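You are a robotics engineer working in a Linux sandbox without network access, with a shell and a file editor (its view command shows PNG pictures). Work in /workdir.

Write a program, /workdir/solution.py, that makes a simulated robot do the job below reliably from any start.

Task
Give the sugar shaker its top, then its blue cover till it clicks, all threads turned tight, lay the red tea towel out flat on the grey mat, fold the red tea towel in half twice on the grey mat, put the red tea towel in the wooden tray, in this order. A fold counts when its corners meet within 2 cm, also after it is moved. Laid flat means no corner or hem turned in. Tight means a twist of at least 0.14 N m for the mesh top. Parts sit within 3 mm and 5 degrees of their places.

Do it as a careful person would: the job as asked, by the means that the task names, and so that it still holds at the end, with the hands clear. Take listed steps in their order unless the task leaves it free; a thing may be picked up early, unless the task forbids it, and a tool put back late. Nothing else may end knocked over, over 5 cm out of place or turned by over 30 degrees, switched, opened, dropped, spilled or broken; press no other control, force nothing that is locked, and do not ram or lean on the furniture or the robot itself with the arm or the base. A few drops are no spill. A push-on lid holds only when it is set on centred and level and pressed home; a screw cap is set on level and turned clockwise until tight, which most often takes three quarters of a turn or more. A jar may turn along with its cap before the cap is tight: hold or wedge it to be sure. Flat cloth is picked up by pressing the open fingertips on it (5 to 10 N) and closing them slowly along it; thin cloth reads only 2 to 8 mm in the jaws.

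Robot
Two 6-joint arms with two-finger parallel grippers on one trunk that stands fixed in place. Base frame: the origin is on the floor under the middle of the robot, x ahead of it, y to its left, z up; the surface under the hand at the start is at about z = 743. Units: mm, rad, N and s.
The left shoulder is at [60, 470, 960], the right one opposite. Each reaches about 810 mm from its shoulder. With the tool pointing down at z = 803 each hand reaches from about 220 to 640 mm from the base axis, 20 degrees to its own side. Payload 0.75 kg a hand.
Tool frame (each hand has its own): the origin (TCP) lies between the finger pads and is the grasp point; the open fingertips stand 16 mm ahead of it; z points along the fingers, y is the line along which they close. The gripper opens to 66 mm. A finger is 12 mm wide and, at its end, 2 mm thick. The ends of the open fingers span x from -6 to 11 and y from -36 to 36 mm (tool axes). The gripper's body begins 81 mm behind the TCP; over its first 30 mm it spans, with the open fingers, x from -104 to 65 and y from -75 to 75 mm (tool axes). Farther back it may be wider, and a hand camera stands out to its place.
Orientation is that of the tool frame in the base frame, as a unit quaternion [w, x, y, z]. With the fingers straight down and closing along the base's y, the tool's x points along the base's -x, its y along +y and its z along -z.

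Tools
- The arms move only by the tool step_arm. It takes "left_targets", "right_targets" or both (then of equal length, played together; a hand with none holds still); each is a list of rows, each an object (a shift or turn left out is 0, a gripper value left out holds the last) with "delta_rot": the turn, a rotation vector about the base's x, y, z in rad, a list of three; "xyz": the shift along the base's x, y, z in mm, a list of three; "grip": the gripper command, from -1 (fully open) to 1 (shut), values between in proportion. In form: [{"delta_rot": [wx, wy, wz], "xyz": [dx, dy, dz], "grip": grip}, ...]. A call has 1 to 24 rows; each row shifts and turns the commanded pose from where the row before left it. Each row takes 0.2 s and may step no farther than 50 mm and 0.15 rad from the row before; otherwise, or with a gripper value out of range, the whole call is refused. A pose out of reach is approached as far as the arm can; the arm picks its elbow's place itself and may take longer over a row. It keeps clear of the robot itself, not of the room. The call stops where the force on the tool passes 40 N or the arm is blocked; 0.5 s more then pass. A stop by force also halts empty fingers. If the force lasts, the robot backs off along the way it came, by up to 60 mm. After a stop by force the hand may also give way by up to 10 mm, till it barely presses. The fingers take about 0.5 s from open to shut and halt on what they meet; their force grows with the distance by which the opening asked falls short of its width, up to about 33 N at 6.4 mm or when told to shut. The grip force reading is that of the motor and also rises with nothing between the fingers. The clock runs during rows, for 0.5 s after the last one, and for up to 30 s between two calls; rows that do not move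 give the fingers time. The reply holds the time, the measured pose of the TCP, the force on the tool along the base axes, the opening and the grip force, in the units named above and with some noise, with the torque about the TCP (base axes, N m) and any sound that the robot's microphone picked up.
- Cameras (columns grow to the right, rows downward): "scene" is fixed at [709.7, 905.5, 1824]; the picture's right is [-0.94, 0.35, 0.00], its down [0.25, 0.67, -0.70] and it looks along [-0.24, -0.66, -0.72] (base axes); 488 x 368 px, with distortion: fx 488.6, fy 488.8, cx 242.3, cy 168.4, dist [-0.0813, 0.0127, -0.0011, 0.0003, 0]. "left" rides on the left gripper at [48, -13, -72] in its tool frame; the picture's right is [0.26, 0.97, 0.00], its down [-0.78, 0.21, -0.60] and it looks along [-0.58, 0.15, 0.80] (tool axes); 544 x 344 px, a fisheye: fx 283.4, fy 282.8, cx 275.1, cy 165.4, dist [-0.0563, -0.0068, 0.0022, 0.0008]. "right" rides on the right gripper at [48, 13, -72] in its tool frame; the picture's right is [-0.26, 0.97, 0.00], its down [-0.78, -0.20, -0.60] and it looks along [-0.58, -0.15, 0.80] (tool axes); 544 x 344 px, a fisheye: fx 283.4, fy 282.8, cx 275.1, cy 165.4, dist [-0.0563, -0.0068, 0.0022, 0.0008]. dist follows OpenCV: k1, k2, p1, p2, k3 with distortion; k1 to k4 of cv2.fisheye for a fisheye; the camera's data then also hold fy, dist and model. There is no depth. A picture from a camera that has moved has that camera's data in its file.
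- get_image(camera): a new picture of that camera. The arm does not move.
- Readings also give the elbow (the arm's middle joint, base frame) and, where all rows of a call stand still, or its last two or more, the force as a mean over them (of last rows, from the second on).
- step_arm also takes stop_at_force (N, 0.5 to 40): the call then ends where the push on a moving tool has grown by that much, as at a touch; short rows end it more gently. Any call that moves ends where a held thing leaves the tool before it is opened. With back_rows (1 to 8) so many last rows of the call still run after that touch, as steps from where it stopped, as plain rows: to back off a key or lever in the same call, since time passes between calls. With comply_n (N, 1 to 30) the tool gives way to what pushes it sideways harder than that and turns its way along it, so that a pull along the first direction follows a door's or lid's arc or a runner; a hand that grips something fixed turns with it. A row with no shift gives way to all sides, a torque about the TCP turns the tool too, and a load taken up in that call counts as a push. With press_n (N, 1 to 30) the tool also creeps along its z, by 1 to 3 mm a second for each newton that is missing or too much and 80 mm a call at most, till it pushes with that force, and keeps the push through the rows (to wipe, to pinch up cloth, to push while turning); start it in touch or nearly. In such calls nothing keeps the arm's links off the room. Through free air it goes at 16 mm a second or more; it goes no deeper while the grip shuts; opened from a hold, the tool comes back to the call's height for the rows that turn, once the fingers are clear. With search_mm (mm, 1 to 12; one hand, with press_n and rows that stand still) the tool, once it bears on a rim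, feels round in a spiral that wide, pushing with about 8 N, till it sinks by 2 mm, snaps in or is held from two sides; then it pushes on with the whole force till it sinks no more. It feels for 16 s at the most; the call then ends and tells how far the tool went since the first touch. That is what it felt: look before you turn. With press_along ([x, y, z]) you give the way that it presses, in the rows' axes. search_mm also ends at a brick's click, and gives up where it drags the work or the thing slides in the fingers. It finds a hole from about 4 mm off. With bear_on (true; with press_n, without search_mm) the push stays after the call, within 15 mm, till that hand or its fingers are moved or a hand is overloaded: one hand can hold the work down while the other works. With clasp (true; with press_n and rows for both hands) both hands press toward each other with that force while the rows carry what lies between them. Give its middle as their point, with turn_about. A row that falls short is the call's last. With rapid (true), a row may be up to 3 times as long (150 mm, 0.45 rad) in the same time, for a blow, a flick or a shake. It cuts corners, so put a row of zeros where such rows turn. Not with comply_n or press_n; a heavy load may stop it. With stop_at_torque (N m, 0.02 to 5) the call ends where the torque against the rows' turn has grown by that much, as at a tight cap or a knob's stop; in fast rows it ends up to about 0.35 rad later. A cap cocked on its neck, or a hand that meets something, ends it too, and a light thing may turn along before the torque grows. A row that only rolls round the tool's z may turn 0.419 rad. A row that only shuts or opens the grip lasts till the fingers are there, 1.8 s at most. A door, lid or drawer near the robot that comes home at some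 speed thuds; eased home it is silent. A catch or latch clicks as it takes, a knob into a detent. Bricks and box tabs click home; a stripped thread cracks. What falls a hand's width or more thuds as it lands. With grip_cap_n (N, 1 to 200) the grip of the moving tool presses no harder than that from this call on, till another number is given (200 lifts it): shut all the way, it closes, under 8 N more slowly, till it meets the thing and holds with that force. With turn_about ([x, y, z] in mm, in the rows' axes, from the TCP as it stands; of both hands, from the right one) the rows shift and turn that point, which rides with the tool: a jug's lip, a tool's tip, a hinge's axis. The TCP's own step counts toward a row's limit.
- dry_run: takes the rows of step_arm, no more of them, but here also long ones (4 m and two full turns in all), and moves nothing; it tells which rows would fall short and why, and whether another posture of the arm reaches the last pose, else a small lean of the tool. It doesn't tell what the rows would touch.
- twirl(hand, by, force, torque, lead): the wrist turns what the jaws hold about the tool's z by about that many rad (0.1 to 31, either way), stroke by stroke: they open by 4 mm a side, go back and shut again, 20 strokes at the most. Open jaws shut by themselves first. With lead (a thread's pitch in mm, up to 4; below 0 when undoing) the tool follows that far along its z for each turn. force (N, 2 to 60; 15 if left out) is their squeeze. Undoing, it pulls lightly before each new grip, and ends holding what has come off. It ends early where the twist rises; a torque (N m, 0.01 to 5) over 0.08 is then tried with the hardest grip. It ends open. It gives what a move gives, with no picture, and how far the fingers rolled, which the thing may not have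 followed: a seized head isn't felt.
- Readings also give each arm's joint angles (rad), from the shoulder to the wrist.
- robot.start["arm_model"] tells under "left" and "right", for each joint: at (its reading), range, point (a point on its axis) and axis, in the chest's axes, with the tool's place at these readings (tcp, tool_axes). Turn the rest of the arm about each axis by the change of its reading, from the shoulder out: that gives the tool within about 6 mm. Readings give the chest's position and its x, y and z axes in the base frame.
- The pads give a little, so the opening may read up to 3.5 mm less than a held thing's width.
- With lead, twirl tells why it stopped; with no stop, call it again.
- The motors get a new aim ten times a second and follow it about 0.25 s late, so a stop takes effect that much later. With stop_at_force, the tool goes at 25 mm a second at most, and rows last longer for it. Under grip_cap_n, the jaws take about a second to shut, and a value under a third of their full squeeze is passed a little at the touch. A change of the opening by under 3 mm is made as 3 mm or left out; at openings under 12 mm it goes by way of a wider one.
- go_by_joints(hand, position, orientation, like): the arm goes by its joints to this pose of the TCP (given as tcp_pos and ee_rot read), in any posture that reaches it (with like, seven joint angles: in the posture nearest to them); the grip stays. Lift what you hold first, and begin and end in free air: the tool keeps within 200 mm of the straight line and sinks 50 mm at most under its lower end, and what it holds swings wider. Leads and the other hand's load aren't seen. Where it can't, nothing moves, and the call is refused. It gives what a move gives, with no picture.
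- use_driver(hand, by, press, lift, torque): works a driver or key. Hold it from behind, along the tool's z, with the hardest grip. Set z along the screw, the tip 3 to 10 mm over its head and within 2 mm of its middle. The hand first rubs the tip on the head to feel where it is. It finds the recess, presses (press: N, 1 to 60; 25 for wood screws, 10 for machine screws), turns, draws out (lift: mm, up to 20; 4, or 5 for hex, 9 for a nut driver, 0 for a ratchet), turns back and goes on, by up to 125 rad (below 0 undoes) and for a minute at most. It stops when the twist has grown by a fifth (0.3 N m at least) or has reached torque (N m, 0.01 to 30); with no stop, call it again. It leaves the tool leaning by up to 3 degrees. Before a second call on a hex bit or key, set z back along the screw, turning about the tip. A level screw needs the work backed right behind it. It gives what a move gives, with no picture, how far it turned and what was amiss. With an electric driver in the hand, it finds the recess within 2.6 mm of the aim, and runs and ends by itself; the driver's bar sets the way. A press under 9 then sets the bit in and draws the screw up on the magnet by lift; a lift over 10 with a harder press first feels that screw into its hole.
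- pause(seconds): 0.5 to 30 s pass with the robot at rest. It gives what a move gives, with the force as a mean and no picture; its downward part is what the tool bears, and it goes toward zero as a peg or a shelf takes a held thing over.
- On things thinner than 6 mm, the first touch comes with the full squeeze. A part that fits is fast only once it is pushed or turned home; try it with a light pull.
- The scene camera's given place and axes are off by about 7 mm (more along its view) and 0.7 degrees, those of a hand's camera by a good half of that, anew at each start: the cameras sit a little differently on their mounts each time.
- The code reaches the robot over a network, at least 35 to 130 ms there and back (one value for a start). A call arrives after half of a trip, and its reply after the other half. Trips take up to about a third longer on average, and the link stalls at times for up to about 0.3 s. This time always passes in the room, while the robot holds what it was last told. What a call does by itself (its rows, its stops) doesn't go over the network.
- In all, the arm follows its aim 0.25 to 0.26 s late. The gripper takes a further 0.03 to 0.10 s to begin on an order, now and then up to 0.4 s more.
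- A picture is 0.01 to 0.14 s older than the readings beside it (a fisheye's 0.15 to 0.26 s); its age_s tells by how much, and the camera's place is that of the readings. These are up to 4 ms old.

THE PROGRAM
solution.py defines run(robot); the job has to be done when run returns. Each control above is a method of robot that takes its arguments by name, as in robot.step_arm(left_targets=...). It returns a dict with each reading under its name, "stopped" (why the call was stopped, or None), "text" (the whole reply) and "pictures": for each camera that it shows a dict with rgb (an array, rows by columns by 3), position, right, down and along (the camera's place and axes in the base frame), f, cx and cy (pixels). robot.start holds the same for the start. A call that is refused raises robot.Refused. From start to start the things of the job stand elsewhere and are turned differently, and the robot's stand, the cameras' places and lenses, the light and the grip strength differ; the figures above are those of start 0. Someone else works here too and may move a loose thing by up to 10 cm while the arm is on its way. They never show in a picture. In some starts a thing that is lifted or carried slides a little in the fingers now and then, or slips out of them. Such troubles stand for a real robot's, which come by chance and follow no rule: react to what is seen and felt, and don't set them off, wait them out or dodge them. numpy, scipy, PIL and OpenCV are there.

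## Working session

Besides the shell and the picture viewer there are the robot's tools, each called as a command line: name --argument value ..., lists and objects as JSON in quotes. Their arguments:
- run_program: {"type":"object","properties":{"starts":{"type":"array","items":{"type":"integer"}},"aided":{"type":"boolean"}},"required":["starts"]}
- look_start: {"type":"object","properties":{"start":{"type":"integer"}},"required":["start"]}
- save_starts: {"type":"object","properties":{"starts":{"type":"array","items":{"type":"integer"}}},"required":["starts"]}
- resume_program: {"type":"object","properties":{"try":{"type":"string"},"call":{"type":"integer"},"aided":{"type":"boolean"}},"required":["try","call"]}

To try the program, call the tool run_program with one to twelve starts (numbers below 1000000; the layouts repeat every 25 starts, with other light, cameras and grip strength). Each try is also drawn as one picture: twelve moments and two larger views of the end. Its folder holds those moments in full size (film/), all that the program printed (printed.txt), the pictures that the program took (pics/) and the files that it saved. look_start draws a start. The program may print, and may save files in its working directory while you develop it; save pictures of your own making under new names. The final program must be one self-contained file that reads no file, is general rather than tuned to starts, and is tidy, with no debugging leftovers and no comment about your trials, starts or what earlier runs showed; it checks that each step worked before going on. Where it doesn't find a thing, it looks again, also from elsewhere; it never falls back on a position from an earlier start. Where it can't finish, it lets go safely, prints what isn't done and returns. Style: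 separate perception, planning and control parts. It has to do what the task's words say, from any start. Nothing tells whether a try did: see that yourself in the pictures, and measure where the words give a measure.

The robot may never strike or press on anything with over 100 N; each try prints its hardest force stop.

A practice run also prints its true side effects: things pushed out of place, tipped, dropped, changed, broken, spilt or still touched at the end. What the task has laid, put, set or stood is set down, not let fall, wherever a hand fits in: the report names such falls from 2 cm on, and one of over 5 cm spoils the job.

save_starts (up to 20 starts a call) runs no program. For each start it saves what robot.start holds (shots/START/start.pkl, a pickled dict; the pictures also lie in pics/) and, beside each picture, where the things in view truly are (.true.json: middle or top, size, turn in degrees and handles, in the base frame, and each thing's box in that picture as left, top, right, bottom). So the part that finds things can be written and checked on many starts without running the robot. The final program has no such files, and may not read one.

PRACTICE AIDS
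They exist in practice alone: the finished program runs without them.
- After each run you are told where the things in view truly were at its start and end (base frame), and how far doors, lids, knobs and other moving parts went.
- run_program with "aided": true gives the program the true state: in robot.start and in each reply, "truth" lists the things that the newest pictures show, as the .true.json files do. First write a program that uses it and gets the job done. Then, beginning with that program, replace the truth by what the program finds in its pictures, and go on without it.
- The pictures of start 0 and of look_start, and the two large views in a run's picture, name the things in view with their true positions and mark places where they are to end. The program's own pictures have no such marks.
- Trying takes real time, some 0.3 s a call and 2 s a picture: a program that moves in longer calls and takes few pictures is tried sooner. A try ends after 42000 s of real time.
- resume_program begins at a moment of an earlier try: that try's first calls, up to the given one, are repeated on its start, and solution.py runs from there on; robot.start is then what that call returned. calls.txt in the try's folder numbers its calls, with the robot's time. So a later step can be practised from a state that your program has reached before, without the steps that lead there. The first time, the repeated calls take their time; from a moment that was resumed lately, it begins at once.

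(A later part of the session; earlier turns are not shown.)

View /workdir/view/a.png

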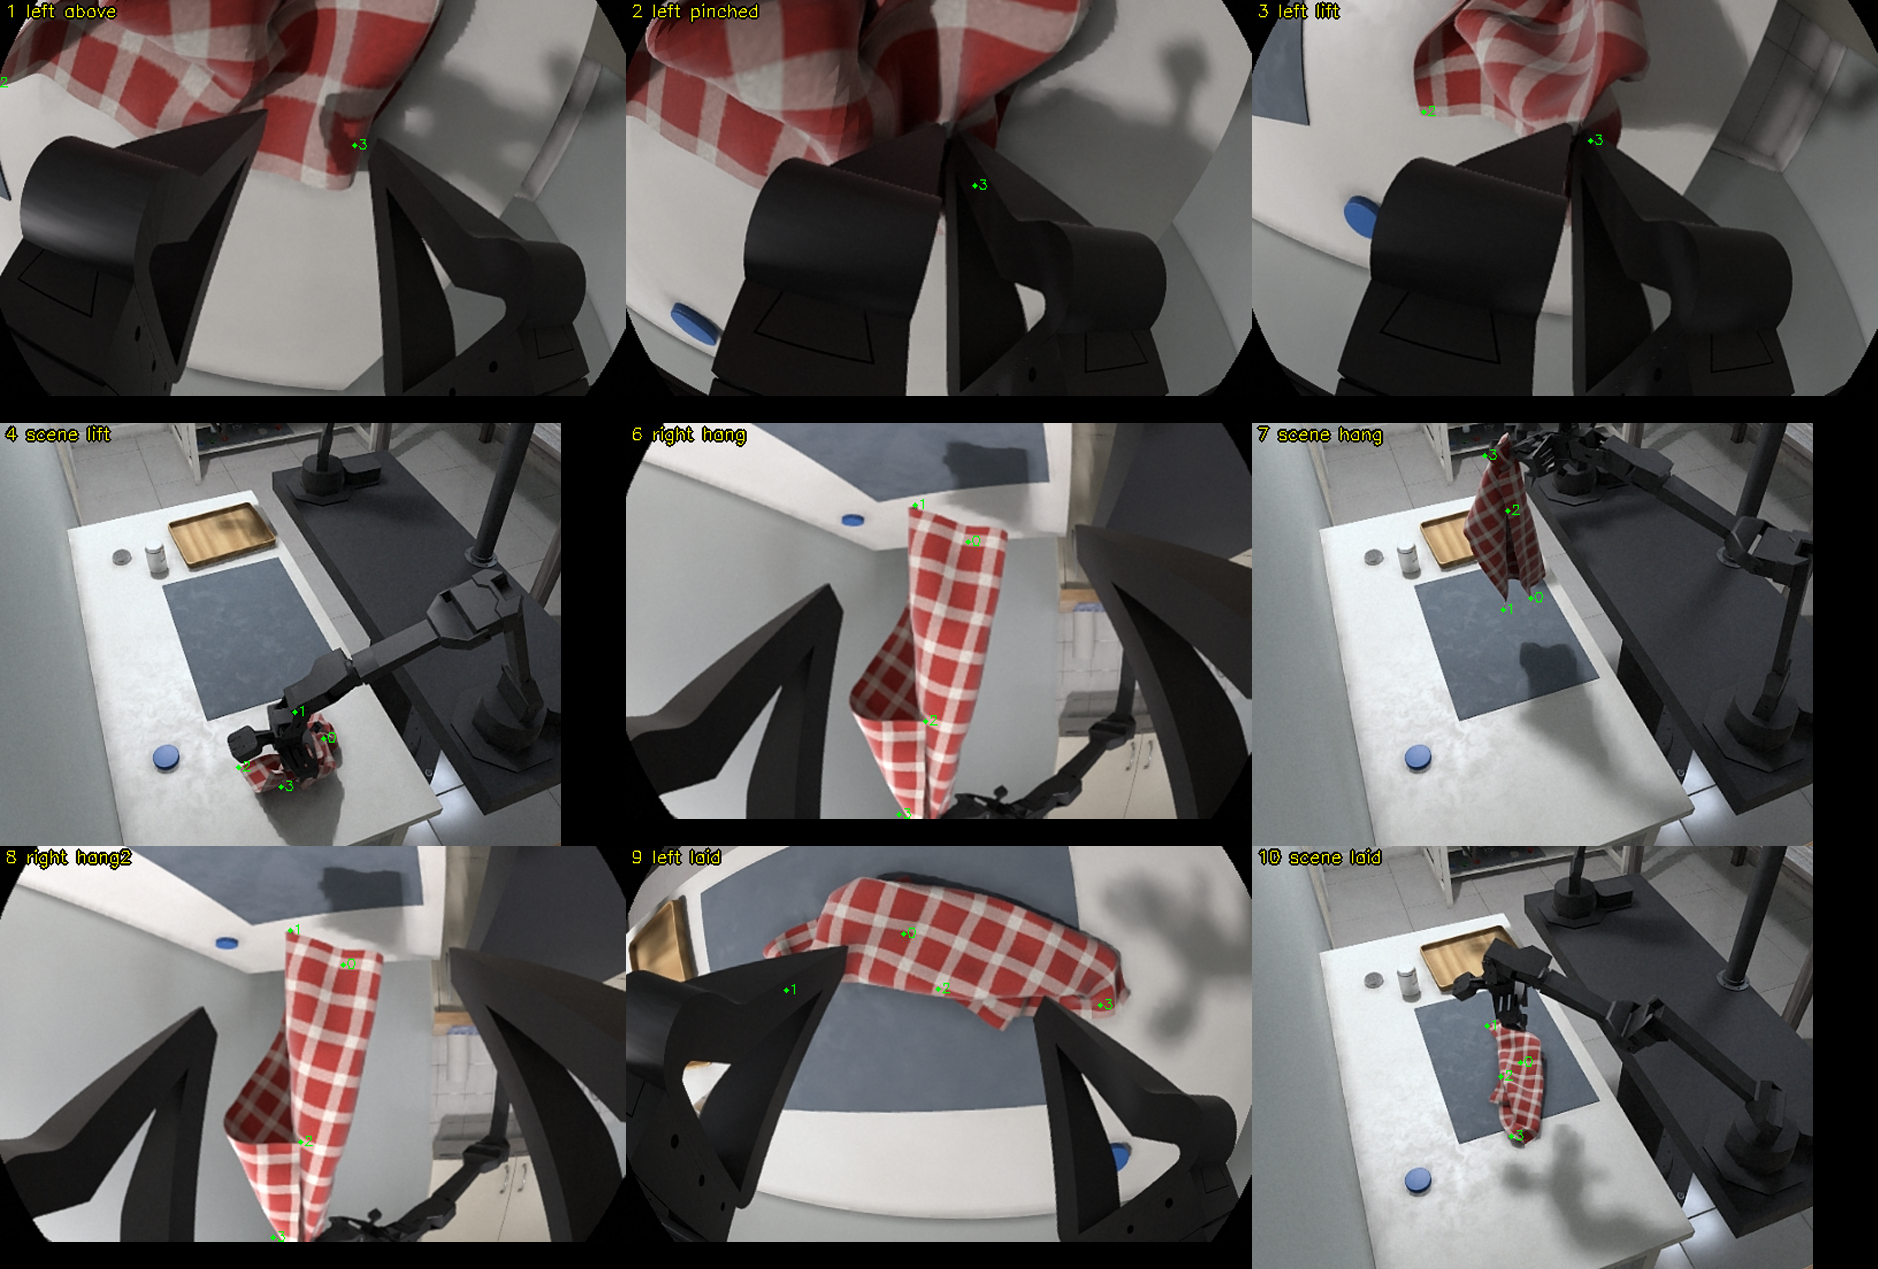

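```bash
cd /workdir && ls -la . src dev runs && cat src/00_head.py
```

```text
.:
total 72
drwxr-xr-x  9 agent agent  4096 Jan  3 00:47 .
drwxr-xr-x 22 root  root   4096 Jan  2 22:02 ..
drwxr-xr-x  2 agent agent  4096 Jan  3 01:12 dev
drwxr-xr-x  2 agent agent  4096 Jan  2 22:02 pics
drwxr-xr-x 14 agent agent  4096 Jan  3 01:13 runs
drwxr-xr-x 42 agent agent  4096 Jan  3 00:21 shots
-rw-r--r--  1 agent agent 35560 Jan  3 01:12 solution.py
drwxr-xr-x  2 agent agent  4096 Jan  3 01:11 src
drwxr-xr-x  3 agent agent  4096 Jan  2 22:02 start0
drwxr-xr-x  2 agent agent  4096 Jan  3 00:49 view

dev:
total 33468
drwxr-xr-x 2 agent agent     4096 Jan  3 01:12 .
drwxr-xr-x 9 agent agent     4096 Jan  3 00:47 ..
-rw-r--r-- 1 agent agent      597 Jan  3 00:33 a1.py
-rw-r--r-- 1 agent agent     1473 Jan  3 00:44 a2.py
-rw-r--r-- 1 agent agent   110126 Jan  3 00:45 a2.txt
-rw-r--r-- 1 agent agent     1935 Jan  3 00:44 a3.py
-rw-r--r-- 1 agent agent     1250 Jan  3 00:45 a4.py
-rw-r--r-- 1 agent agent     1256 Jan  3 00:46 a5.py
-rw-r--r-- 1 agent agent     3675 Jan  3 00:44 base.py
-rwxr-xr-x 1 agent agent      209 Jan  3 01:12 build.sh
-rw-r--r-- 1 agent agent  7116449 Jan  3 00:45 calib.pkl
-rw-r--r-- 1 agent agent     4093 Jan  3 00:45 cam.py
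-rw-r--r-- 1 agent agent     1273 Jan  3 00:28 e1.py
-rw-r--r-- 1 agent agent     2065 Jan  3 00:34 e2.py
-rw-r--r-- 1 agent agent 26950399 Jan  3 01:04 fviews.pkl
-rw-r--r-- 1 agent agent     3798 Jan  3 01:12 harness.py
-rw-r--r-- 1 agent agent      947 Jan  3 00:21 layouts.py
-rw-r--r-- 1 agent agent      735 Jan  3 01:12 lib.py
-rw-r--r-- 1 agent agent      739 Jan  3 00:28 mont.py
-rw-r--r-- 1 agent agent      600 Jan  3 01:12 show.py
-rw-r--r-- 1 agent agent     2111 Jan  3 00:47 t1.py
-rw-r--r-- 1 agent agent      924 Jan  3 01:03 t2.py
-rw-r--r-- 1 agent agent     1110 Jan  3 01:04 t3.py
-rw-r--r-- 1 agent agent      717 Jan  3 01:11 t4.py
-rw-r--r-- 1 agent agent     1813 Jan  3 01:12 x1.py

runs:
total 56
drwxr-xr-x 14 agent agent 4096 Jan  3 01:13 .
drwxr-xr-x  9 agent agent 4096 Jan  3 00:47 ..
drwxr-xr-x  4 agent agent 4096 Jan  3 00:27 003_start0
drwxr-xr-x  4 agent agent 4096 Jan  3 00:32 004_start0
drwxr-xr-x  4 agent agent 4096 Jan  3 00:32 004_start1
drwxr-xr-x  4 agent agent 4096 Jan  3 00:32 004_start2
drwxr-xr-x  4 agent agent 4096 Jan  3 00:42 005_start12
drwxr-xr-x  4 agent agent 4096 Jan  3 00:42 005_start13
drwxr-xr-x  4 agent agent 4096 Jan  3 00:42 005_start3
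drwxr-xr-x  4 agent agent 4096 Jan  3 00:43 005_start4
drwxr-xr-x  4 agent agent 4096 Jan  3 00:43 005_start5
drwxr-xr-x  4 agent agent 4096 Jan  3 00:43 005_start6
drwxr-xr-x  4 agent agent 4096 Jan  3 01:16 006_start0
drwxr-xr-x  4 agent agent 4096 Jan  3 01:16 006_start2

src:
total 48
drwxr-xr-x 2 agent agent  4096 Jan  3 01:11 .
drwxr-xr-x 9 agent agent  4096 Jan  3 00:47 ..
-rw-r--r-- 1 agent agent  4248 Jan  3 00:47 00_head.py
-rw-r--r-- 1 agent agent 14367 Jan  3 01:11 10_camera.py
-rw-r--r-- 1 agent agent  8915 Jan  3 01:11 50_control.py
-rw-r--r-- 1 agent agent  2419 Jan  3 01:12 60_setup.py
"""Assemble the sugar shaker, then spread, fold and put away the red tea towel."""
import copy
import itertools

import cv2
import numpy as np
from scipy.optimize import least_squares
from scipy.spatial.transform import Rotation

HANDS = ("left", "right")
SIDE = {"left": 1.0, "right": -1.0}
UP = np.array([0.0, 0.0, 1.0])

# Sizes of the things and heights of the surfaces, in mm.
TABLE_Z = 740.0
MAT_Z = 743.0
MAT_SIZE = np.array([350.0, 480.0])
TABLE_AREA = (240.0, 860.0, -720.0, 640.0)


class Failure(Exception):
    """A step could not be finished."""


# ======================================================================================
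# Geometry
# ======================================================================================

def turn(vector):
    return cv2.Rodrigues(np.asarray(vector, float))[0]


def turn_vector(matrix):
    return Rotation.from_matrix(matrix).as_rotvec()


def unit(vector):
    vector = np.asarray(vector, float)
    return vector / np.maximum(np.linalg.norm(vector, axis=-1, keepdims=True), 1e-9)


def length(vector):
    return np.linalg.norm(vector, axis=-1)


def heading(vector):
    return float(np.arctan2(vector[1], vector[0]))


def level_direction(angle):
    return np.array([np.cos(angle), np.sin(angle), 0.0])


def wrap(angle):
    return (angle + np.pi) % (2 * np.pi) - np.pi


def at_height(point, z):
    return np.array([point[0], point[1], z], float)


def frame(position, axes=np.eye(3)):
    pose = np.eye(4)
    pose[:3, :3] = axes
    pose[:3, 3] = position
    return pose


def inverse(pose):
    return frame(-pose[:3, :3].T @ pose[:3, 3], pose[:3, :3].T)


def carry(pose, points):
    return np.asarray(points, float) @ pose[:3, :3].T + pose[:3, 3]


def shifted(pose, shift):
    return frame(pose[:3, 3] + shift, pose[:3, :3])


def blend(start, end, share):
    axes = turn(share * turn_vector(end[:3, :3] @ start[:3, :3].T)) @ start[:3, :3]
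    return frame(start[:3, 3] + share * (end[:3, 3] - start[:3, 3]), axes)


def pose_gap(start, end):
    """Distance and angle between two poses."""
    return length(end[:3, 3] - start[:3, 3]), length(turn_vector(end[:3, :3] @ start[:3, :3].T))


def tool_pose(position, azimuth, lean=0.0, roll=0.0):
    """The fingers point down, lean toward the azimuth and close across it."""
    axes = turn(azimuth * UP) @ turn([0, -lean, 0]) @ np.diag([-1.0, 1.0, -1.0]) @ turn(roll * UP)
    return frame(position, axes)


class Chain:
    """Kinematics of one arm."""

    JOINTS = [0, 1, 3, 4, 5, 6]

    def __init__(self, model, chest):
        self.home = np.array(model["at"])[self.JOINTS]
        self.points = np.array(model["point"])[self.JOINTS] + chest
        self.axes = unit(np.array(model["axis"])[self.JOINTS])
        self.limits = np.array(model["range"])[self.JOINTS].T
        tool_axes = Rotation.from_matrix(np.array(model["tool_axes"]).T).as_matrix()
        self.tool = frame(np.array(model["tcp"]) + chest, tool_axes)
        self.shoulder = self.points[1]

    def links(self, joints):
        """The tool's pose and, for each joint, its axis and a point on it."""
        pose, axes, points = np.eye(4), [], []
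        for axis, point, angle in zip(self.axes, self.points, joints - self.home):
            axes.append(pose[:3, :3] @ axis)
            points.append(carry(pose, point))
            rotation = turn(axis * angle)
            pose = pose @ frame(point - rotation @ point, rotation)
        return pose @ self.tool, np.array(axes), np.array(points)

    def pose(self, joints):
        return self.links(joints)[0]

    def solve(self, goal, joints):
        """Joint angles near the given ones that reach the goal, and the miss in mm."""
        for _ in range(40):
            pose, axes, points = self.links(joints)
            error = np.r_[goal[:3, 3] - pose[:3, 3], 200 * turn_vector(goal[:3, :3] @ pose[:3, :3].T)]
            if length(error) < 0.05:
                break
            jacobian = np.hstack([np.cross(axes, pose[:3, 3] - points), 200 * axes])
            step = np.linalg.solve(jacobian @ jacobian.T + 25 * np.eye(6), jacobian @ error)
            joints = np.clip(joints + step * min(1.0, 0.4 / np.abs(step).max()), *self.limits)
        return joints, length(error)
```

```bash
cd /workdir && cat src/10_camera.py
```

```text
# ======================================================================================
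# Perception: cameras and pictures
# ======================================================================================

class Camera:
    """One picture together with the lens and the place it was taken from."""

    def __init__(self, picture):
        self.rgb = np.asarray(picture["rgb"], np.float32)
        axes = np.array([picture["right"], picture["down"], picture["along"]]).T
        self.pose = frame(picture["position"], Rotation.from_matrix(axes).as_matrix())
        self.focal = np.array([picture["f"], picture.get("fy", picture["f"])])
        self.centre = np.array([picture["cx"], picture["cy"]])
        self.dist = np.array(picture.get("dist", np.zeros(5)), float)
        self.fisheye = picture.get("model") == "fisheye"
        self.clear = np.ones(self.rgb.shape[:2], np.float32)

    @property
    def position(self):
        return self.pose[:3, 3]

    def placed(self, pose):
        camera = copy.copy(self)
        camera.pose = pose
        return camera

    def _fisheye_gain(self, angle):
        square, k = np.minimum(angle * angle, 2.6), self.dist
        return 1 + square * (k[0] + square * (k[1] + square * (k[2] + square * k[3])))

    def _radial_terms(self, xy):
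        x, y, k = xy[..., 0], xy[..., 1], self.dist
        square = np.minimum(x * x + y * y, 2.0)
        gain = 1 + square * (k[0] + square * (k[1] + square * k[4]))
        skew = np.stack([2 * k[2] * x * y + k[3] * (square + 2 * x * x),
                         k[2] * (square + 2 * y * y) + 2 * k[3] * x * y], -1)
        return gain[..., None], skew

    def project(self, points):
        local = (np.asarray(points, float) - self.position) @ self.pose[:3, :3]
        if self.fisheye:
            radius = np.hypot(local[..., 0], local[..., 1]) + 1e-9
            angle = np.arctan2(radius, local[..., 2])
            xy = local[..., :2] * (angle * self._fisheye_gain(angle) / radius)[..., None]
        else:
            xy = local[..., :2] / np.maximum(local[..., 2:], 1.0)
            gain, skew = self._radial_terms(xy)
            xy = xy * gain + skew
        return xy * self.focal + self.centre

    def rays(self, pixels):
        bent = (np.asarray(pixels, float) - self.centre) / self.focal
        if self.fisheye:
            radius = angle = length(bent) + 1e-9
            for _ in range(6):
                angle = radius / self._fisheye_gain(angle)
            local = np.concatenate([bent * (np.sin(angle) / radius)[..., None], np.cos(angle)[..., None]], -1)
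        else:
            xy = bent
            for _ in range(6):
                gain, skew = self._radial_terms(xy)
                xy = (bent - skew) / gain
            local = unit(np.concatenate([xy, np.ones_like(xy[..., :1])], -1))
        return local @ self.pose[:3, :3].T

    def on_plane(self, pixels, z):
        rays = self.rays(pixels)
        return self.position + rays * ((z - self.position[2]) / np.minimum(rays[..., 2], -1e-3))[..., None]

    def sees(self, pixels):
        """Whether these pixels lie in the picture and clear of the camera's own fingers."""
        return sample(self.clear, pixels) > 0.99

    def mask_fingers(self):
        """Marks the black fingers and the lens's dark rim, which reach in from the picture's sides."""
        grey = cv2.GaussianBlur(self.rgb.max(2), (0, 0), 1.0)
        dark = (grey < np.clip(0.3 * np.percentile(grey, 90), 45, 70)).astype(np.uint8)
        _, labels = cv2.connectedComponents(dark)
        rim = np.unique(np.r_[labels[:, 0], labels[:, -1], labels[-1]])
        hidden = np.isin(labels, rim[rim > 0]).astype(np.uint8)
        self.clear = 1.0 - cv2.dilate(hidden, disc(4)).astype(np.float32)


def disc(radius):
    return cv2.getStructuringElement(cv2.MORPH_ELLIPSE, (2 * int(radius) + 1,) * 2)


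def sample(image, pixels):
    """Interpolated values of an image at pixels of any array shape; 0 outside of it."""
    pixels = np.asarray(pixels, np.float32)
    flat = np.clip(pixels.reshape(-1, 2), -9, 9999)
    padded = np.vstack([flat, np.zeros((-len(flat) % 512 or (0 if len(flat) else 512), 2), np.float32)])
    values = cv2.remap(image, padded.reshape(-1, 512, 2), None, cv2.INTER_LINEAR)
    return values.reshape(len(padded), -1)[:len(flat)].reshape(pixels.shape[:-1] + image.shape[2:])


class Grid:
    """A level raster over the table: rows run along x, columns along y."""

    def __init__(self, area, step):
        self.origin, self.step = np.array([area[0], area[2]]), step
        self.xy = np.stack(np.meshgrid(np.arange(area[0], area[1], step), np.arange(area[2], area[3], step),
                                       indexing="ij"), -1)

    def cell(self, points):
        """Column and row of points."""
        return ((np.asarray(points)[..., :2] - self.origin) / self.step)[..., ::-1]

    def place(self, cells):
        return np.asarray(cells, float)[..., ::-1] * self.step + self.origin

    def view(self, camera, z):
        """The picture as seen from above on the plane at height z, and where it is valid."""
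        pixels = camera.project(np.dstack([self.xy, np.full(self.xy.shape[:2], z)]))
        return sample(camera.rgb, pixels), camera.sees(pixels)


def table_white(camera):
    """The colour in which this picture shows the bare table."""
    colours, valid = Grid(TABLE_AREA, 8.0).view(camera, TABLE_Z)
    colours = colours[valid]
    if len(colours) < 20:
        return np.full(3, 200.0)
    level = colours.min(1)
    return np.maximum(np.median(colours[level >= np.percentile(level, 80)], axis=0), 30.0)


def peak_offsets(scores):
    """For each row, the interpolated index of its highest score, and that score."""
    rows = np.arange(len(scores))
    best = np.clip(scores.argmax(1), 1, scores.shape[1] - 2)
    before, peak, after = scores[rows, best - 1], scores[rows, best], scores[rows, best + 1]
    return best + np.clip(0.5 * (before - after) / np.minimum(before - 2 * peak + after, -1e-6), -0.5, 0.5), peak


def picture_normals(camera, points, tangents, outward):
    """Pixels of outline points and the outline's outward normals in the picture."""
    pixels = camera.project(points)
    along = camera.project(points + tangents) - pixels
    normals = unit(np.stack([-along[:, 1], along[:, 0]], 1))
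    return pixels, normals * np.sign(np.sum((camera.project(points + outward) - pixels) * normals, 1))[:, None]


# ======================================================================================
# Perception: the mat, and calibration on its edges
# ======================================================================================

def best_rectangle(grid, inside, outside, size, rim, angles):
    """The rectangle that best covers one score map and is rimmed by another: x, y, angle, score."""
    reach = int((np.hypot(*size) / 2 + rim) / grid.step) + 1
    local = np.mgrid[-reach:reach + 1, -reach:reach + 1].transpose(1, 2, 0) * grid.step
    best = (0.0, 0.0, 0.0, -np.inf)
    for angle in angles:
        beyond = (np.abs(local @ turn(angle * UP)[:2, :2]) - size / 2).max(2)
        score = 0.0
        for values, kernel in ((inside, beyond < 0), (outside, (beyond > 0) & (beyond < rim))):
            score = score + cv2.filter2D(values.astype(np.float32), -1, (kernel / kernel.sum()).astype(np.float32),
                                         borderType=cv2.BORDER_CONSTANT) / 2
        cell = np.unravel_index(score.argmax(), score.shape)
        if score[cell] > best[3]:
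            best = (*grid.xy[cell], angle, score[cell])
    return best


def find_mat(cameras):
    """Rough x, y and angle of the mat, or None."""
    grid = Grid(TABLE_AREA, 5.0)
    grey_blue, bright = np.zeros((2,) + grid.xy.shape[:2])
    for camera in cameras:
        colours, valid = grid.view(camera, MAT_Z)
        colours = colours / table_white(camera)
        level = colours.mean(2)
        grey_blue += valid & (level > 0.22) & (level < 0.72) & (colours[..., 2] > 1.04 * colours[..., 0])
        bright += valid & (level > 0.72) & (colours[..., 2] > 0.85 * colours[..., 0])
    contrast = np.clip(grey_blue - bright, -1, 1)
    *mat, score = best_rectangle(grid, contrast, -contrast, MAT_SIZE, 20.0, np.radians(np.arange(-30, 31, 3)))
    return np.array(mat) if score > 0.4 else None


def mat_frame(mat):
    return frame(at_height(mat, MAT_Z), turn(mat[2] * UP))


def mat_edges(camera, mat, reach):
    """Points on the mat's edge in its own frame, where the picture shows them, and the normals there."""
    points, outward = [], []
    for axis, sign in itertools.product((0, 1), (-1, 1)):
        for place in np.arange(8 - MAT_SIZE[1 - axis] / 2, MAT_SIZE[1 - axis] / 2 - 7, 12.0):
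            outward.append(sign * np.eye(3)[axis])
            points.append(outward[-1] * MAT_SIZE[axis] / 2 + place * np.eye(3)[1 - axis])
    points, outward, pose = np.array(points), np.array(outward), mat_frame(mat)
    side_shows = np.sum((carry(inverse(pose), camera.position) - points) * outward, 1) > 0
    points[side_shows, 2] = TABLE_Z - MAT_Z
    outward = outward @ pose[:3, :3].T
    pixels, normals = picture_normals(camera, carry(pose, points), np.cross(outward, UP), outward)
    steps = np.arange(-reach - 4, reach + 4.1, 0.5)
    probes = pixels[:, None] + normals[:, None] * steps[:, None]
    colours = sample(cv2.GaussianBlur(camera.rgb, (0, 0), 0.7), probes) + 1.0
    grey, blueness, seen = colours.mean(2), colours[..., 2] / colours[..., 0], camera.sees(probes)
    inner, outer = np.s_[:, :-16], np.s_[:, 16:]
    likely = (seen[inner] & seen[outer] & (grey[inner] > 0.25 * grey[outer]) & (grey[outer] > 1.25 * grey[inner])
              & (blueness[inner] > 1.04 * blueness[outer]) & (blueness[outer] > 0.7 * blueness[inner]))
    index, rise = peak_offsets(np.where(likely, grey[:, 9:-7] - grey[:, 7:-9], 0.0))
    found = rise > 6
    pixels = pixels + normals * (0.5 * index - reach)[:, None]
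    return points[found], pixels[found], normals[found]


def finger_edges(camera, hand, reach):
    """The same for the outline of the open fingertips; the camera is placed in the tool's frame."""
    points, tangents, outward = [], [], []
    for side, near in ((SIDE[hand], 0.0), (-SIDE[hand], 0.8)):
        for end, along, out in (([-0.5, 32.5, 14], [3, 0, 0], [0, -1, 0]),
                                ([-2.4, 33 + near, 12], [-0.8, 0, -4], [0, -1, 0]),
                                ([9.5 + near, 33.5, 13], [0.65, 1.35, -3], [1, 0, 0])):
            for count in (0.7, 1.7, 2.7):
                points.append((np.array(end) + count * np.array(along)) * [1, side, 1])
                tangents.append(unit(along) * [1, side, 1])
                outward.append(np.array(out) * [1, side, 1])
    points = np.array(points)
    pixels, normals = picture_normals(camera, points, np.array(tangents), np.array(outward))
    steps = np.arange(-reach - 1, reach + 1.1, 0.5)
    grey = sample(cv2.GaussianBlur(camera.rgb.mean(2), (0, 0), 0.7), pixels[:, None] + normals[:, None] * steps[:, None])
    index, rise = peak_offsets((grey[:, 4:] - grey[:, :-4]) * (grey[:, :-4] < 1.2 * grey.min() + 40))
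    found = rise > 10
    return points[found], (pixels + normals * (0.5 * index - reach)[:, None])[found], normals[found]


class Calibration:
    """Offsets of the joint readings, errors of the camera mounts, and the place of the mat."""

    JOINT_SPREAD = np.array([0.02, 0.02, 0.02, 0.04, 0.03, 0.06])
    HAND_SPREAD = np.array([4.0, 4.0, 4.0, 0.006, 0.006, 0.006])
    SCENE_SPREAD = np.array([8.0, 8.0, 12.0, 0.012, 0.012, 0.012])
    MAT_SPREAD = np.array([30.0, 30.0, 0.1])

    def __init__(self, chains, seats):
        self.chains, self.seats = chains, seats
        self.offsets = {hand: np.zeros(6) for hand in HANDS}
        self.mounts = {name: np.zeros(6) for name in HANDS + ("scene",)}
        self.mat = None

    def correction(self, hand, joints):
        """Takes poses that the readings give at these joint angles to the true ones."""
        chain = self.chains[hand]
        return chain.pose(joints + self.offsets[hand]) @ inverse(chain.pose(joints))

    def mount(self, name):
        return frame(self.mounts[name][:3], turn(self.mounts[name][3:]))

    def seat(self, hand):
        """The true pose of a hand's camera in its tool frame."""
        return self.seats[hand] @ self.mount(hand)

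    def corrected(self, name, camera, joints):
        pose = camera.pose @ self.mount(name)
        return camera.placed(pose if name == "scene" else self.correction(name, joints) @ pose)

    def fit(self, shots):
        """Adjusts everything to (name, camera, joints) shots; gives each one's count of agreeing mat points."""
        blocks = [self.offsets[hand] for hand in HANDS] + list(self.mounts.values()) + [self.mat]
        spread = np.concatenate([self.JOINT_SPREAD] * 2 + [self.HAND_SPREAD] * 2 + [self.SCENE_SPREAD, self.MAT_SPREAD])
        expected = np.r_[np.zeros(30), self.mat]
        scaled = (np.concatenate(blocks) - expected) / spread
        by_hand = [(name, camera) for name, camera, _ in shots if name in HANDS]

        def misses(values):
            for block, part in zip(blocks, np.split(expected + values * spread, np.arange(6, 31, 6))):
                block[:] = part
            to_mat = inverse(mat_frame(self.mat))
            cameras = [self.corrected(*shot) for shot in shots]
            cameras = [camera.placed(to_mat @ camera.pose) for camera in cameras]
            cameras += [camera.placed(self.seat(hand)) for hand, camera in by_hand]
            return [np.sum((camera.project(points) - pixels) * normals, 1)
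                    for camera, (points, pixels, normals) in zip(cameras, edges)]

        for reach in (30, 14, 8, 4, 3):
            edges = [mat_edges(self.corrected(*shot), self.mat, reach) for shot in shots]
            if reach < 30:
                edges += [finger_edges(camera.placed(self.seat(hand)), hand, reach) for hand, camera in by_hand]
            scale = max(reach / 8, 0.4)
            scaled = least_squares(lambda values: np.r_[np.concatenate(misses(values)) / scale, values], scaled,
                                   loss="soft_l1" if reach > 5 else "cauchy", max_nfev=6).x
            agreeing = [int(np.sum(np.abs(miss) < 1.0)) for miss in misses(scaled)]
        return agreeing[:len(shots)]
```

```bash
cd /workdir && cat src/50_control.py src/60_setup.py
```

```text
# ======================================================================================
# Control
# ======================================================================================

OPEN, SHUT = -1.0, 1.0
FULL_OPENING = 66.0
ROW_TIME = 0.2


def grip_for(opening):
    return float(np.clip(1 - 2 * opening / FULL_OPENING, OPEN, SHUT))


def read_pose(reply, hand):
    w, x, y, z = reply[hand + "_ee_rot"]
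    return frame(reply[hand + "_tcp_pos"], Rotation.from_quat([x, y, z, w]).as_matrix())


class Arm:
    """One arm: its true pose, and commands that make up for its joints' friction and sag."""

    GIVE = np.array([0.0045, 0.015, 0.008, 0.0, 0.02, 0.0])

    def __init__(self, hand, calibration):
        self.hand, self.calibration, self.chain = hand, calibration, calibration.chains[hand]
        self.lead = np.zeros(6)
        self.joints = None

    def read(self, reply):
        self.joints = np.array(reply[self.hand + "_joint angles"])[Chain.JOINTS]
        self.reading = read_pose(reply, self.hand)
        self.opening = reply[self.hand + "_grip_width"]
        self.force = np.array(reply[self.hand + "_wrist_force"])
        self.moment = np.array(reply[self.hand + "_moment"])

    @property
    def pose(self):
        return self.calibration.correction(self.hand, self.joints) @ self.reading

    @property
    def position(self):
        return self.pose[:3, 3]

    def bearing(self, point):
        """The direction from this arm's shoulder to a point."""
        return heading(np.asarray(point)[:2] - self.chain.shoulder[:2])

    def distance(self, point):
        return length(np.asarray(point)[:2] - self.chain.shoulder[:2])

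    def joints_for(self, goal):
        """Joint angles for a pose in the usual posture, and the miss in mm."""
        waist = self.chain.home[0] + self.chain.axes[0, 2] * wrap(self.bearing(goal[:3, 3])
                                                                  - self.bearing(self.chain.points[4]))
        return self.chain.solve(goal, np.array([waist, 0.4, 1.5, 0.0, 1.1, 0.0]))

    def reaches(self, goal):
        joints, miss = self.joints_for(goal)
        return miss < 0.5 and joints[2] > 0.55 and abs(joints[5]) < 2.9

    def friction_and_sag(self, joints):
        radius = self.distance(self.chain.links(joints)[2][4])
        return (np.array([0.0025, 0.009 + 2e-5 * radius, 0.007, 0.0015, 0.003, 0.002]),
                np.array([0.0, -5.5e-5 * radius, -0.005, 0.0, 0.0, 0.0]))

    def feel_lead(self):
        """Works out from the motors' effort how far each joint's command lies ahead of it."""
        _, axes, points = self.chain.links(self.joints)
        torques = np.r_[np.cross(axes[:3], points[4] - points[:3]) @ self.force / 1000, axes[3:] @ self.moment]
        self.lead = -self.GIVE * torques

    def rows(self, poses):
        """The shifts and turns, one for each pose, that take the tool through these true poses."""
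        offsets = self.calibration.offsets[self.hand]
        joints, lead = self.joints, self.lead
        aim = self.chain.pose(joints + lead + self.friction_and_sag(joints)[1])
        steps = []
        for pose in poses:
            wanted = self.chain.solve(pose, joints + offsets)[0] - offsets
            friction, sag = self.friction_and_sag(wanted)
            lead = np.clip(lead + (wanted - joints) * np.maximum(friction / 0.002, 1.0), -friction, friction)
            command = self.chain.pose(wanted + lead + sag)
            steps.append(np.r_[command[:3, 3] - aim[:3, 3], turn_vector(command[:3, :3] @ aim[:3, :3].T)])
            joints, aim = wanted, command
        self.plan = (self.joints, joints, lead)
        return np.array(steps)

    def review(self):
        """Updates the joints' lead after the planned rows have run."""
        before, wanted, lead = self.plan
        friction = self.friction_and_sag(wanted)[0]
        moved = self.joints - before
        sliding = (np.abs(moved) > 0.004) & (moved * lead > 0)
        self.lead = np.where(sliding, np.sign(lead) * friction,
                             np.clip(lead + wanted - self.joints, -friction, friction))


class Rig:
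    """Both arms and the cameras, in true base coordinates."""

    def __init__(self, robot):
        self.robot, start = robot, robot.start
        chest = np.array(start["chest position"])
        chains = {hand: Chain(start["arm_model"][hand], chest) for hand in HANDS}
        seats = {hand: inverse(read_pose(start, hand)) @ Camera(start["pictures"][hand]).pose for hand in HANDS}
        self.calibration = Calibration(chains, seats)
        self.arms = {hand: Arm(hand, self.calibration) for hand in HANDS}
        self.steady = True
        self.note(start)

    def note(self, reply):
        self.reply = reply
        for arm in self.arms.values():
            arm.read(reply)
        return reply

    def pause(self, seconds=0.5):
        self.steady = True
        return self.note(self.robot.pause(seconds=seconds))

    def shot(self, name):
        """An uncorrected picture with the joint angles that go with it."""
        if not self.steady:
            self.pause()
        camera = Camera(self.robot.get_image(camera=name)["pictures"][name])
        if name == "scene":
            return name, camera, None
        camera.mask_fingers()
        return name, camera, self.arms[name].joints

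    def look(self, name):
        return self.calibration.corrected(*self.shot(name))

    def send(self, rows, **options):
        """Plays rows (lists of dicts by hand) in as many calls as needed; ends at a stop."""
        count = len(next(iter(rows.values())))
        self.steady = False
        for first in range(0, count, 24):
            targets = {hand + "_targets": part[first:first + 24] for hand, part in rows.items()}
            reply = self.note(self.robot.step_arm(**targets, **options))
            if reply["stopped"]:
                break
        return reply

    def move(self, goals, speed=200.0, grip=None, rest=0, **options):
        """Moves hands in straight lines to a pose each, or through equally long lists of poses."""
        routes = {hand: [self.arms[hand].pose] + (goal if isinstance(goal, list) else [goal])
                  for hand, goal in goals.items()}
        poses = {hand: [] for hand in routes}
        for leg in range(1, len(next(iter(routes.values())))):
            gaps = np.array([pose_gap(route[leg - 1], route[leg]) for route in routes.values()]).max(0)
            count = max(1, int(np.ceil(max(gaps[0] / (speed * ROW_TIME), gaps[1] / min(0.13, speed / 600)) - 0.1)))
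            for hand, route in routes.items():
                poses[hand] += [blend(route[leg - 1], route[leg], (k + 1) / count) for k in range(count)]
        steps = {hand: self.arms[hand].rows(part) for hand, part in poses.items()}
        sizes = np.max([np.maximum(length(part[:, :3]) / 49.0, length(part[:, 3:]) / 0.147)
                        for part in steps.values()], axis=0)
        rows = {hand: [] for hand in steps}
        for hand, part in steps.items():
            for step, pieces in zip(part, np.maximum(np.ceil(sizes), 1).astype(int)):
                rows[hand] += [{"xyz": (step[:3] / pieces).tolist(), "delta_rot": (step[3:] / pieces).tolist()}] * pieces
            rows[hand] += [{"xyz": [0.0, 0.0, 0.0]}] * rest
            if grip is not None:
                rows[hand] = [dict(row, grip=grip) for row in rows[hand]]
        reply = self.send(rows, **options)
        for hand in routes:
            if reply["stopped"]:
                self.arms[hand].feel_lead()
            else:
                self.arms[hand].review()
        self.steady = rest >= 2 and not reply["stopped"]
        return reply

    def settle(self, goals, tolerance=1.5, speed=200.0, grip=None):
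        """Moves hands to poses and corrects what is left of the way; gives the largest miss in mm."""
        for attempt in range(4):
            self.move(goals, speed=speed if attempt == 0 else 50.0, grip=grip, rest=2)
            gaps = {hand: pose_gap(self.arms[hand].pose, goal[-1] if isinstance(goal, list) else goal)
                    for hand, goal in goals.items()}
            misses = {hand: max(gap[0], 100 * gap[1]) for hand, gap in gaps.items()}
            goals = {hand: goal[-1] if isinstance(goal, list) else goal
                     for hand, goal in goals.items() if misses[hand] > tolerance}
            if not goals:
                break
        return max(misses.values())

    def hold_still(self, hands, grips, **options):
        """Rows without a shift, one for each grip value (None keeps the grip)."""
        rows = [{"xyz": [0.0, 0.0, 0.0]} if grip is None else {"grip": grip} for grip in grips]
        reply = self.send({hand: rows for hand in hands}, **options)
        if "press_n" in options:
            for hand in hands:
                self.arms[hand].feel_lead()
        return reply


# ======================================================================================
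# Planning: getting ready
# ======================================================================================

TRAVEL_Z = 960.0
CAMERA_LEAN = 0.64


def rest_pose(hand):
    return tool_pose([340.0, SIDE[hand] * 600.0, 1020.0], SIDE[hand] * 0.3)


def viewing_pose(rig, hand, eye, target, azimuth):
    """The tool pose that puts its camera at the eye, aimed at the target, with the fingers toward the azimuth."""
    along = unit(np.asarray(target, float) - eye)
    right = unit(np.cross(level_direction(azimuth), along))
    camera = frame(eye, np.array([right, np.cross(along, right), along]).T)
    return camera @ inverse(rig.calibration.seats[hand])


def retire(rig, hands):
    """Lifts hands and takes them out to their sides."""
    lifts = {}
    for hand in hands:
        pose = rig.arms[hand].pose
        lifts[hand] = [shifted(pose, UP * np.clip(TRAVEL_Z - 40 - pose[2, 3], 0, None)), rest_pose(hand)]
    rig.move(lifts, speed=240.0)


def calibrate(rig):
    """Finds the mat and calibrates the arms and cameras on it."""
    calibration = rig.calibration
    retire(rig, HANDS)
    shots = [rig.shot("scene")]
    calibration.mat = find_mat([shots[0][1]])
    if calibration.mat is None:
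        rig.move({hand: tool_pose([330.0, SIDE[hand] * 260.0, 1080.0], -SIDE[hand] * 1.1) for hand in HANDS}, rest=2)
        calibration.mat = find_mat([rig.shot(hand)[1] for hand in HANDS])
    if calibration.mat is None:
        raise Failure("the grey mat was not found")
    centre = at_height(calibration.mat, MAT_Z)
    stations = [(0, 330, 330, 0.0), (-170, 290, 250, 0.5), (-220, 170, 330, 0.0), (-150, 170, 210, -0.5),
                (-70, 210, 320, -0.6), (-40, 240, 200, 0.0), (20, 300, 250, 0.4)]
    for x, y, z, twist in stations:
        goals = {}
        for hand in HANDS:
            eye = centre + [x, SIDE[hand] * (y + 20), z]
            target = centre + [0.2 * x, 0.2 * SIDE[hand] * y, 0]
            goals[hand] = viewing_pose(rig, hand, eye, target, heading(target - eye) + SIDE[hand] * twist)
        rig.move(goals, speed=240.0, rest=3)
        shots += [rig.shot(hand) for hand in HANDS]
    agreeing = np.array(calibration.fit(shots))
    if min(np.median(agreeing[1::2]), np.median(agreeing[2::2])) < 20:
        raise Failure("the hand cameras could not be calibrated on the mat")
```

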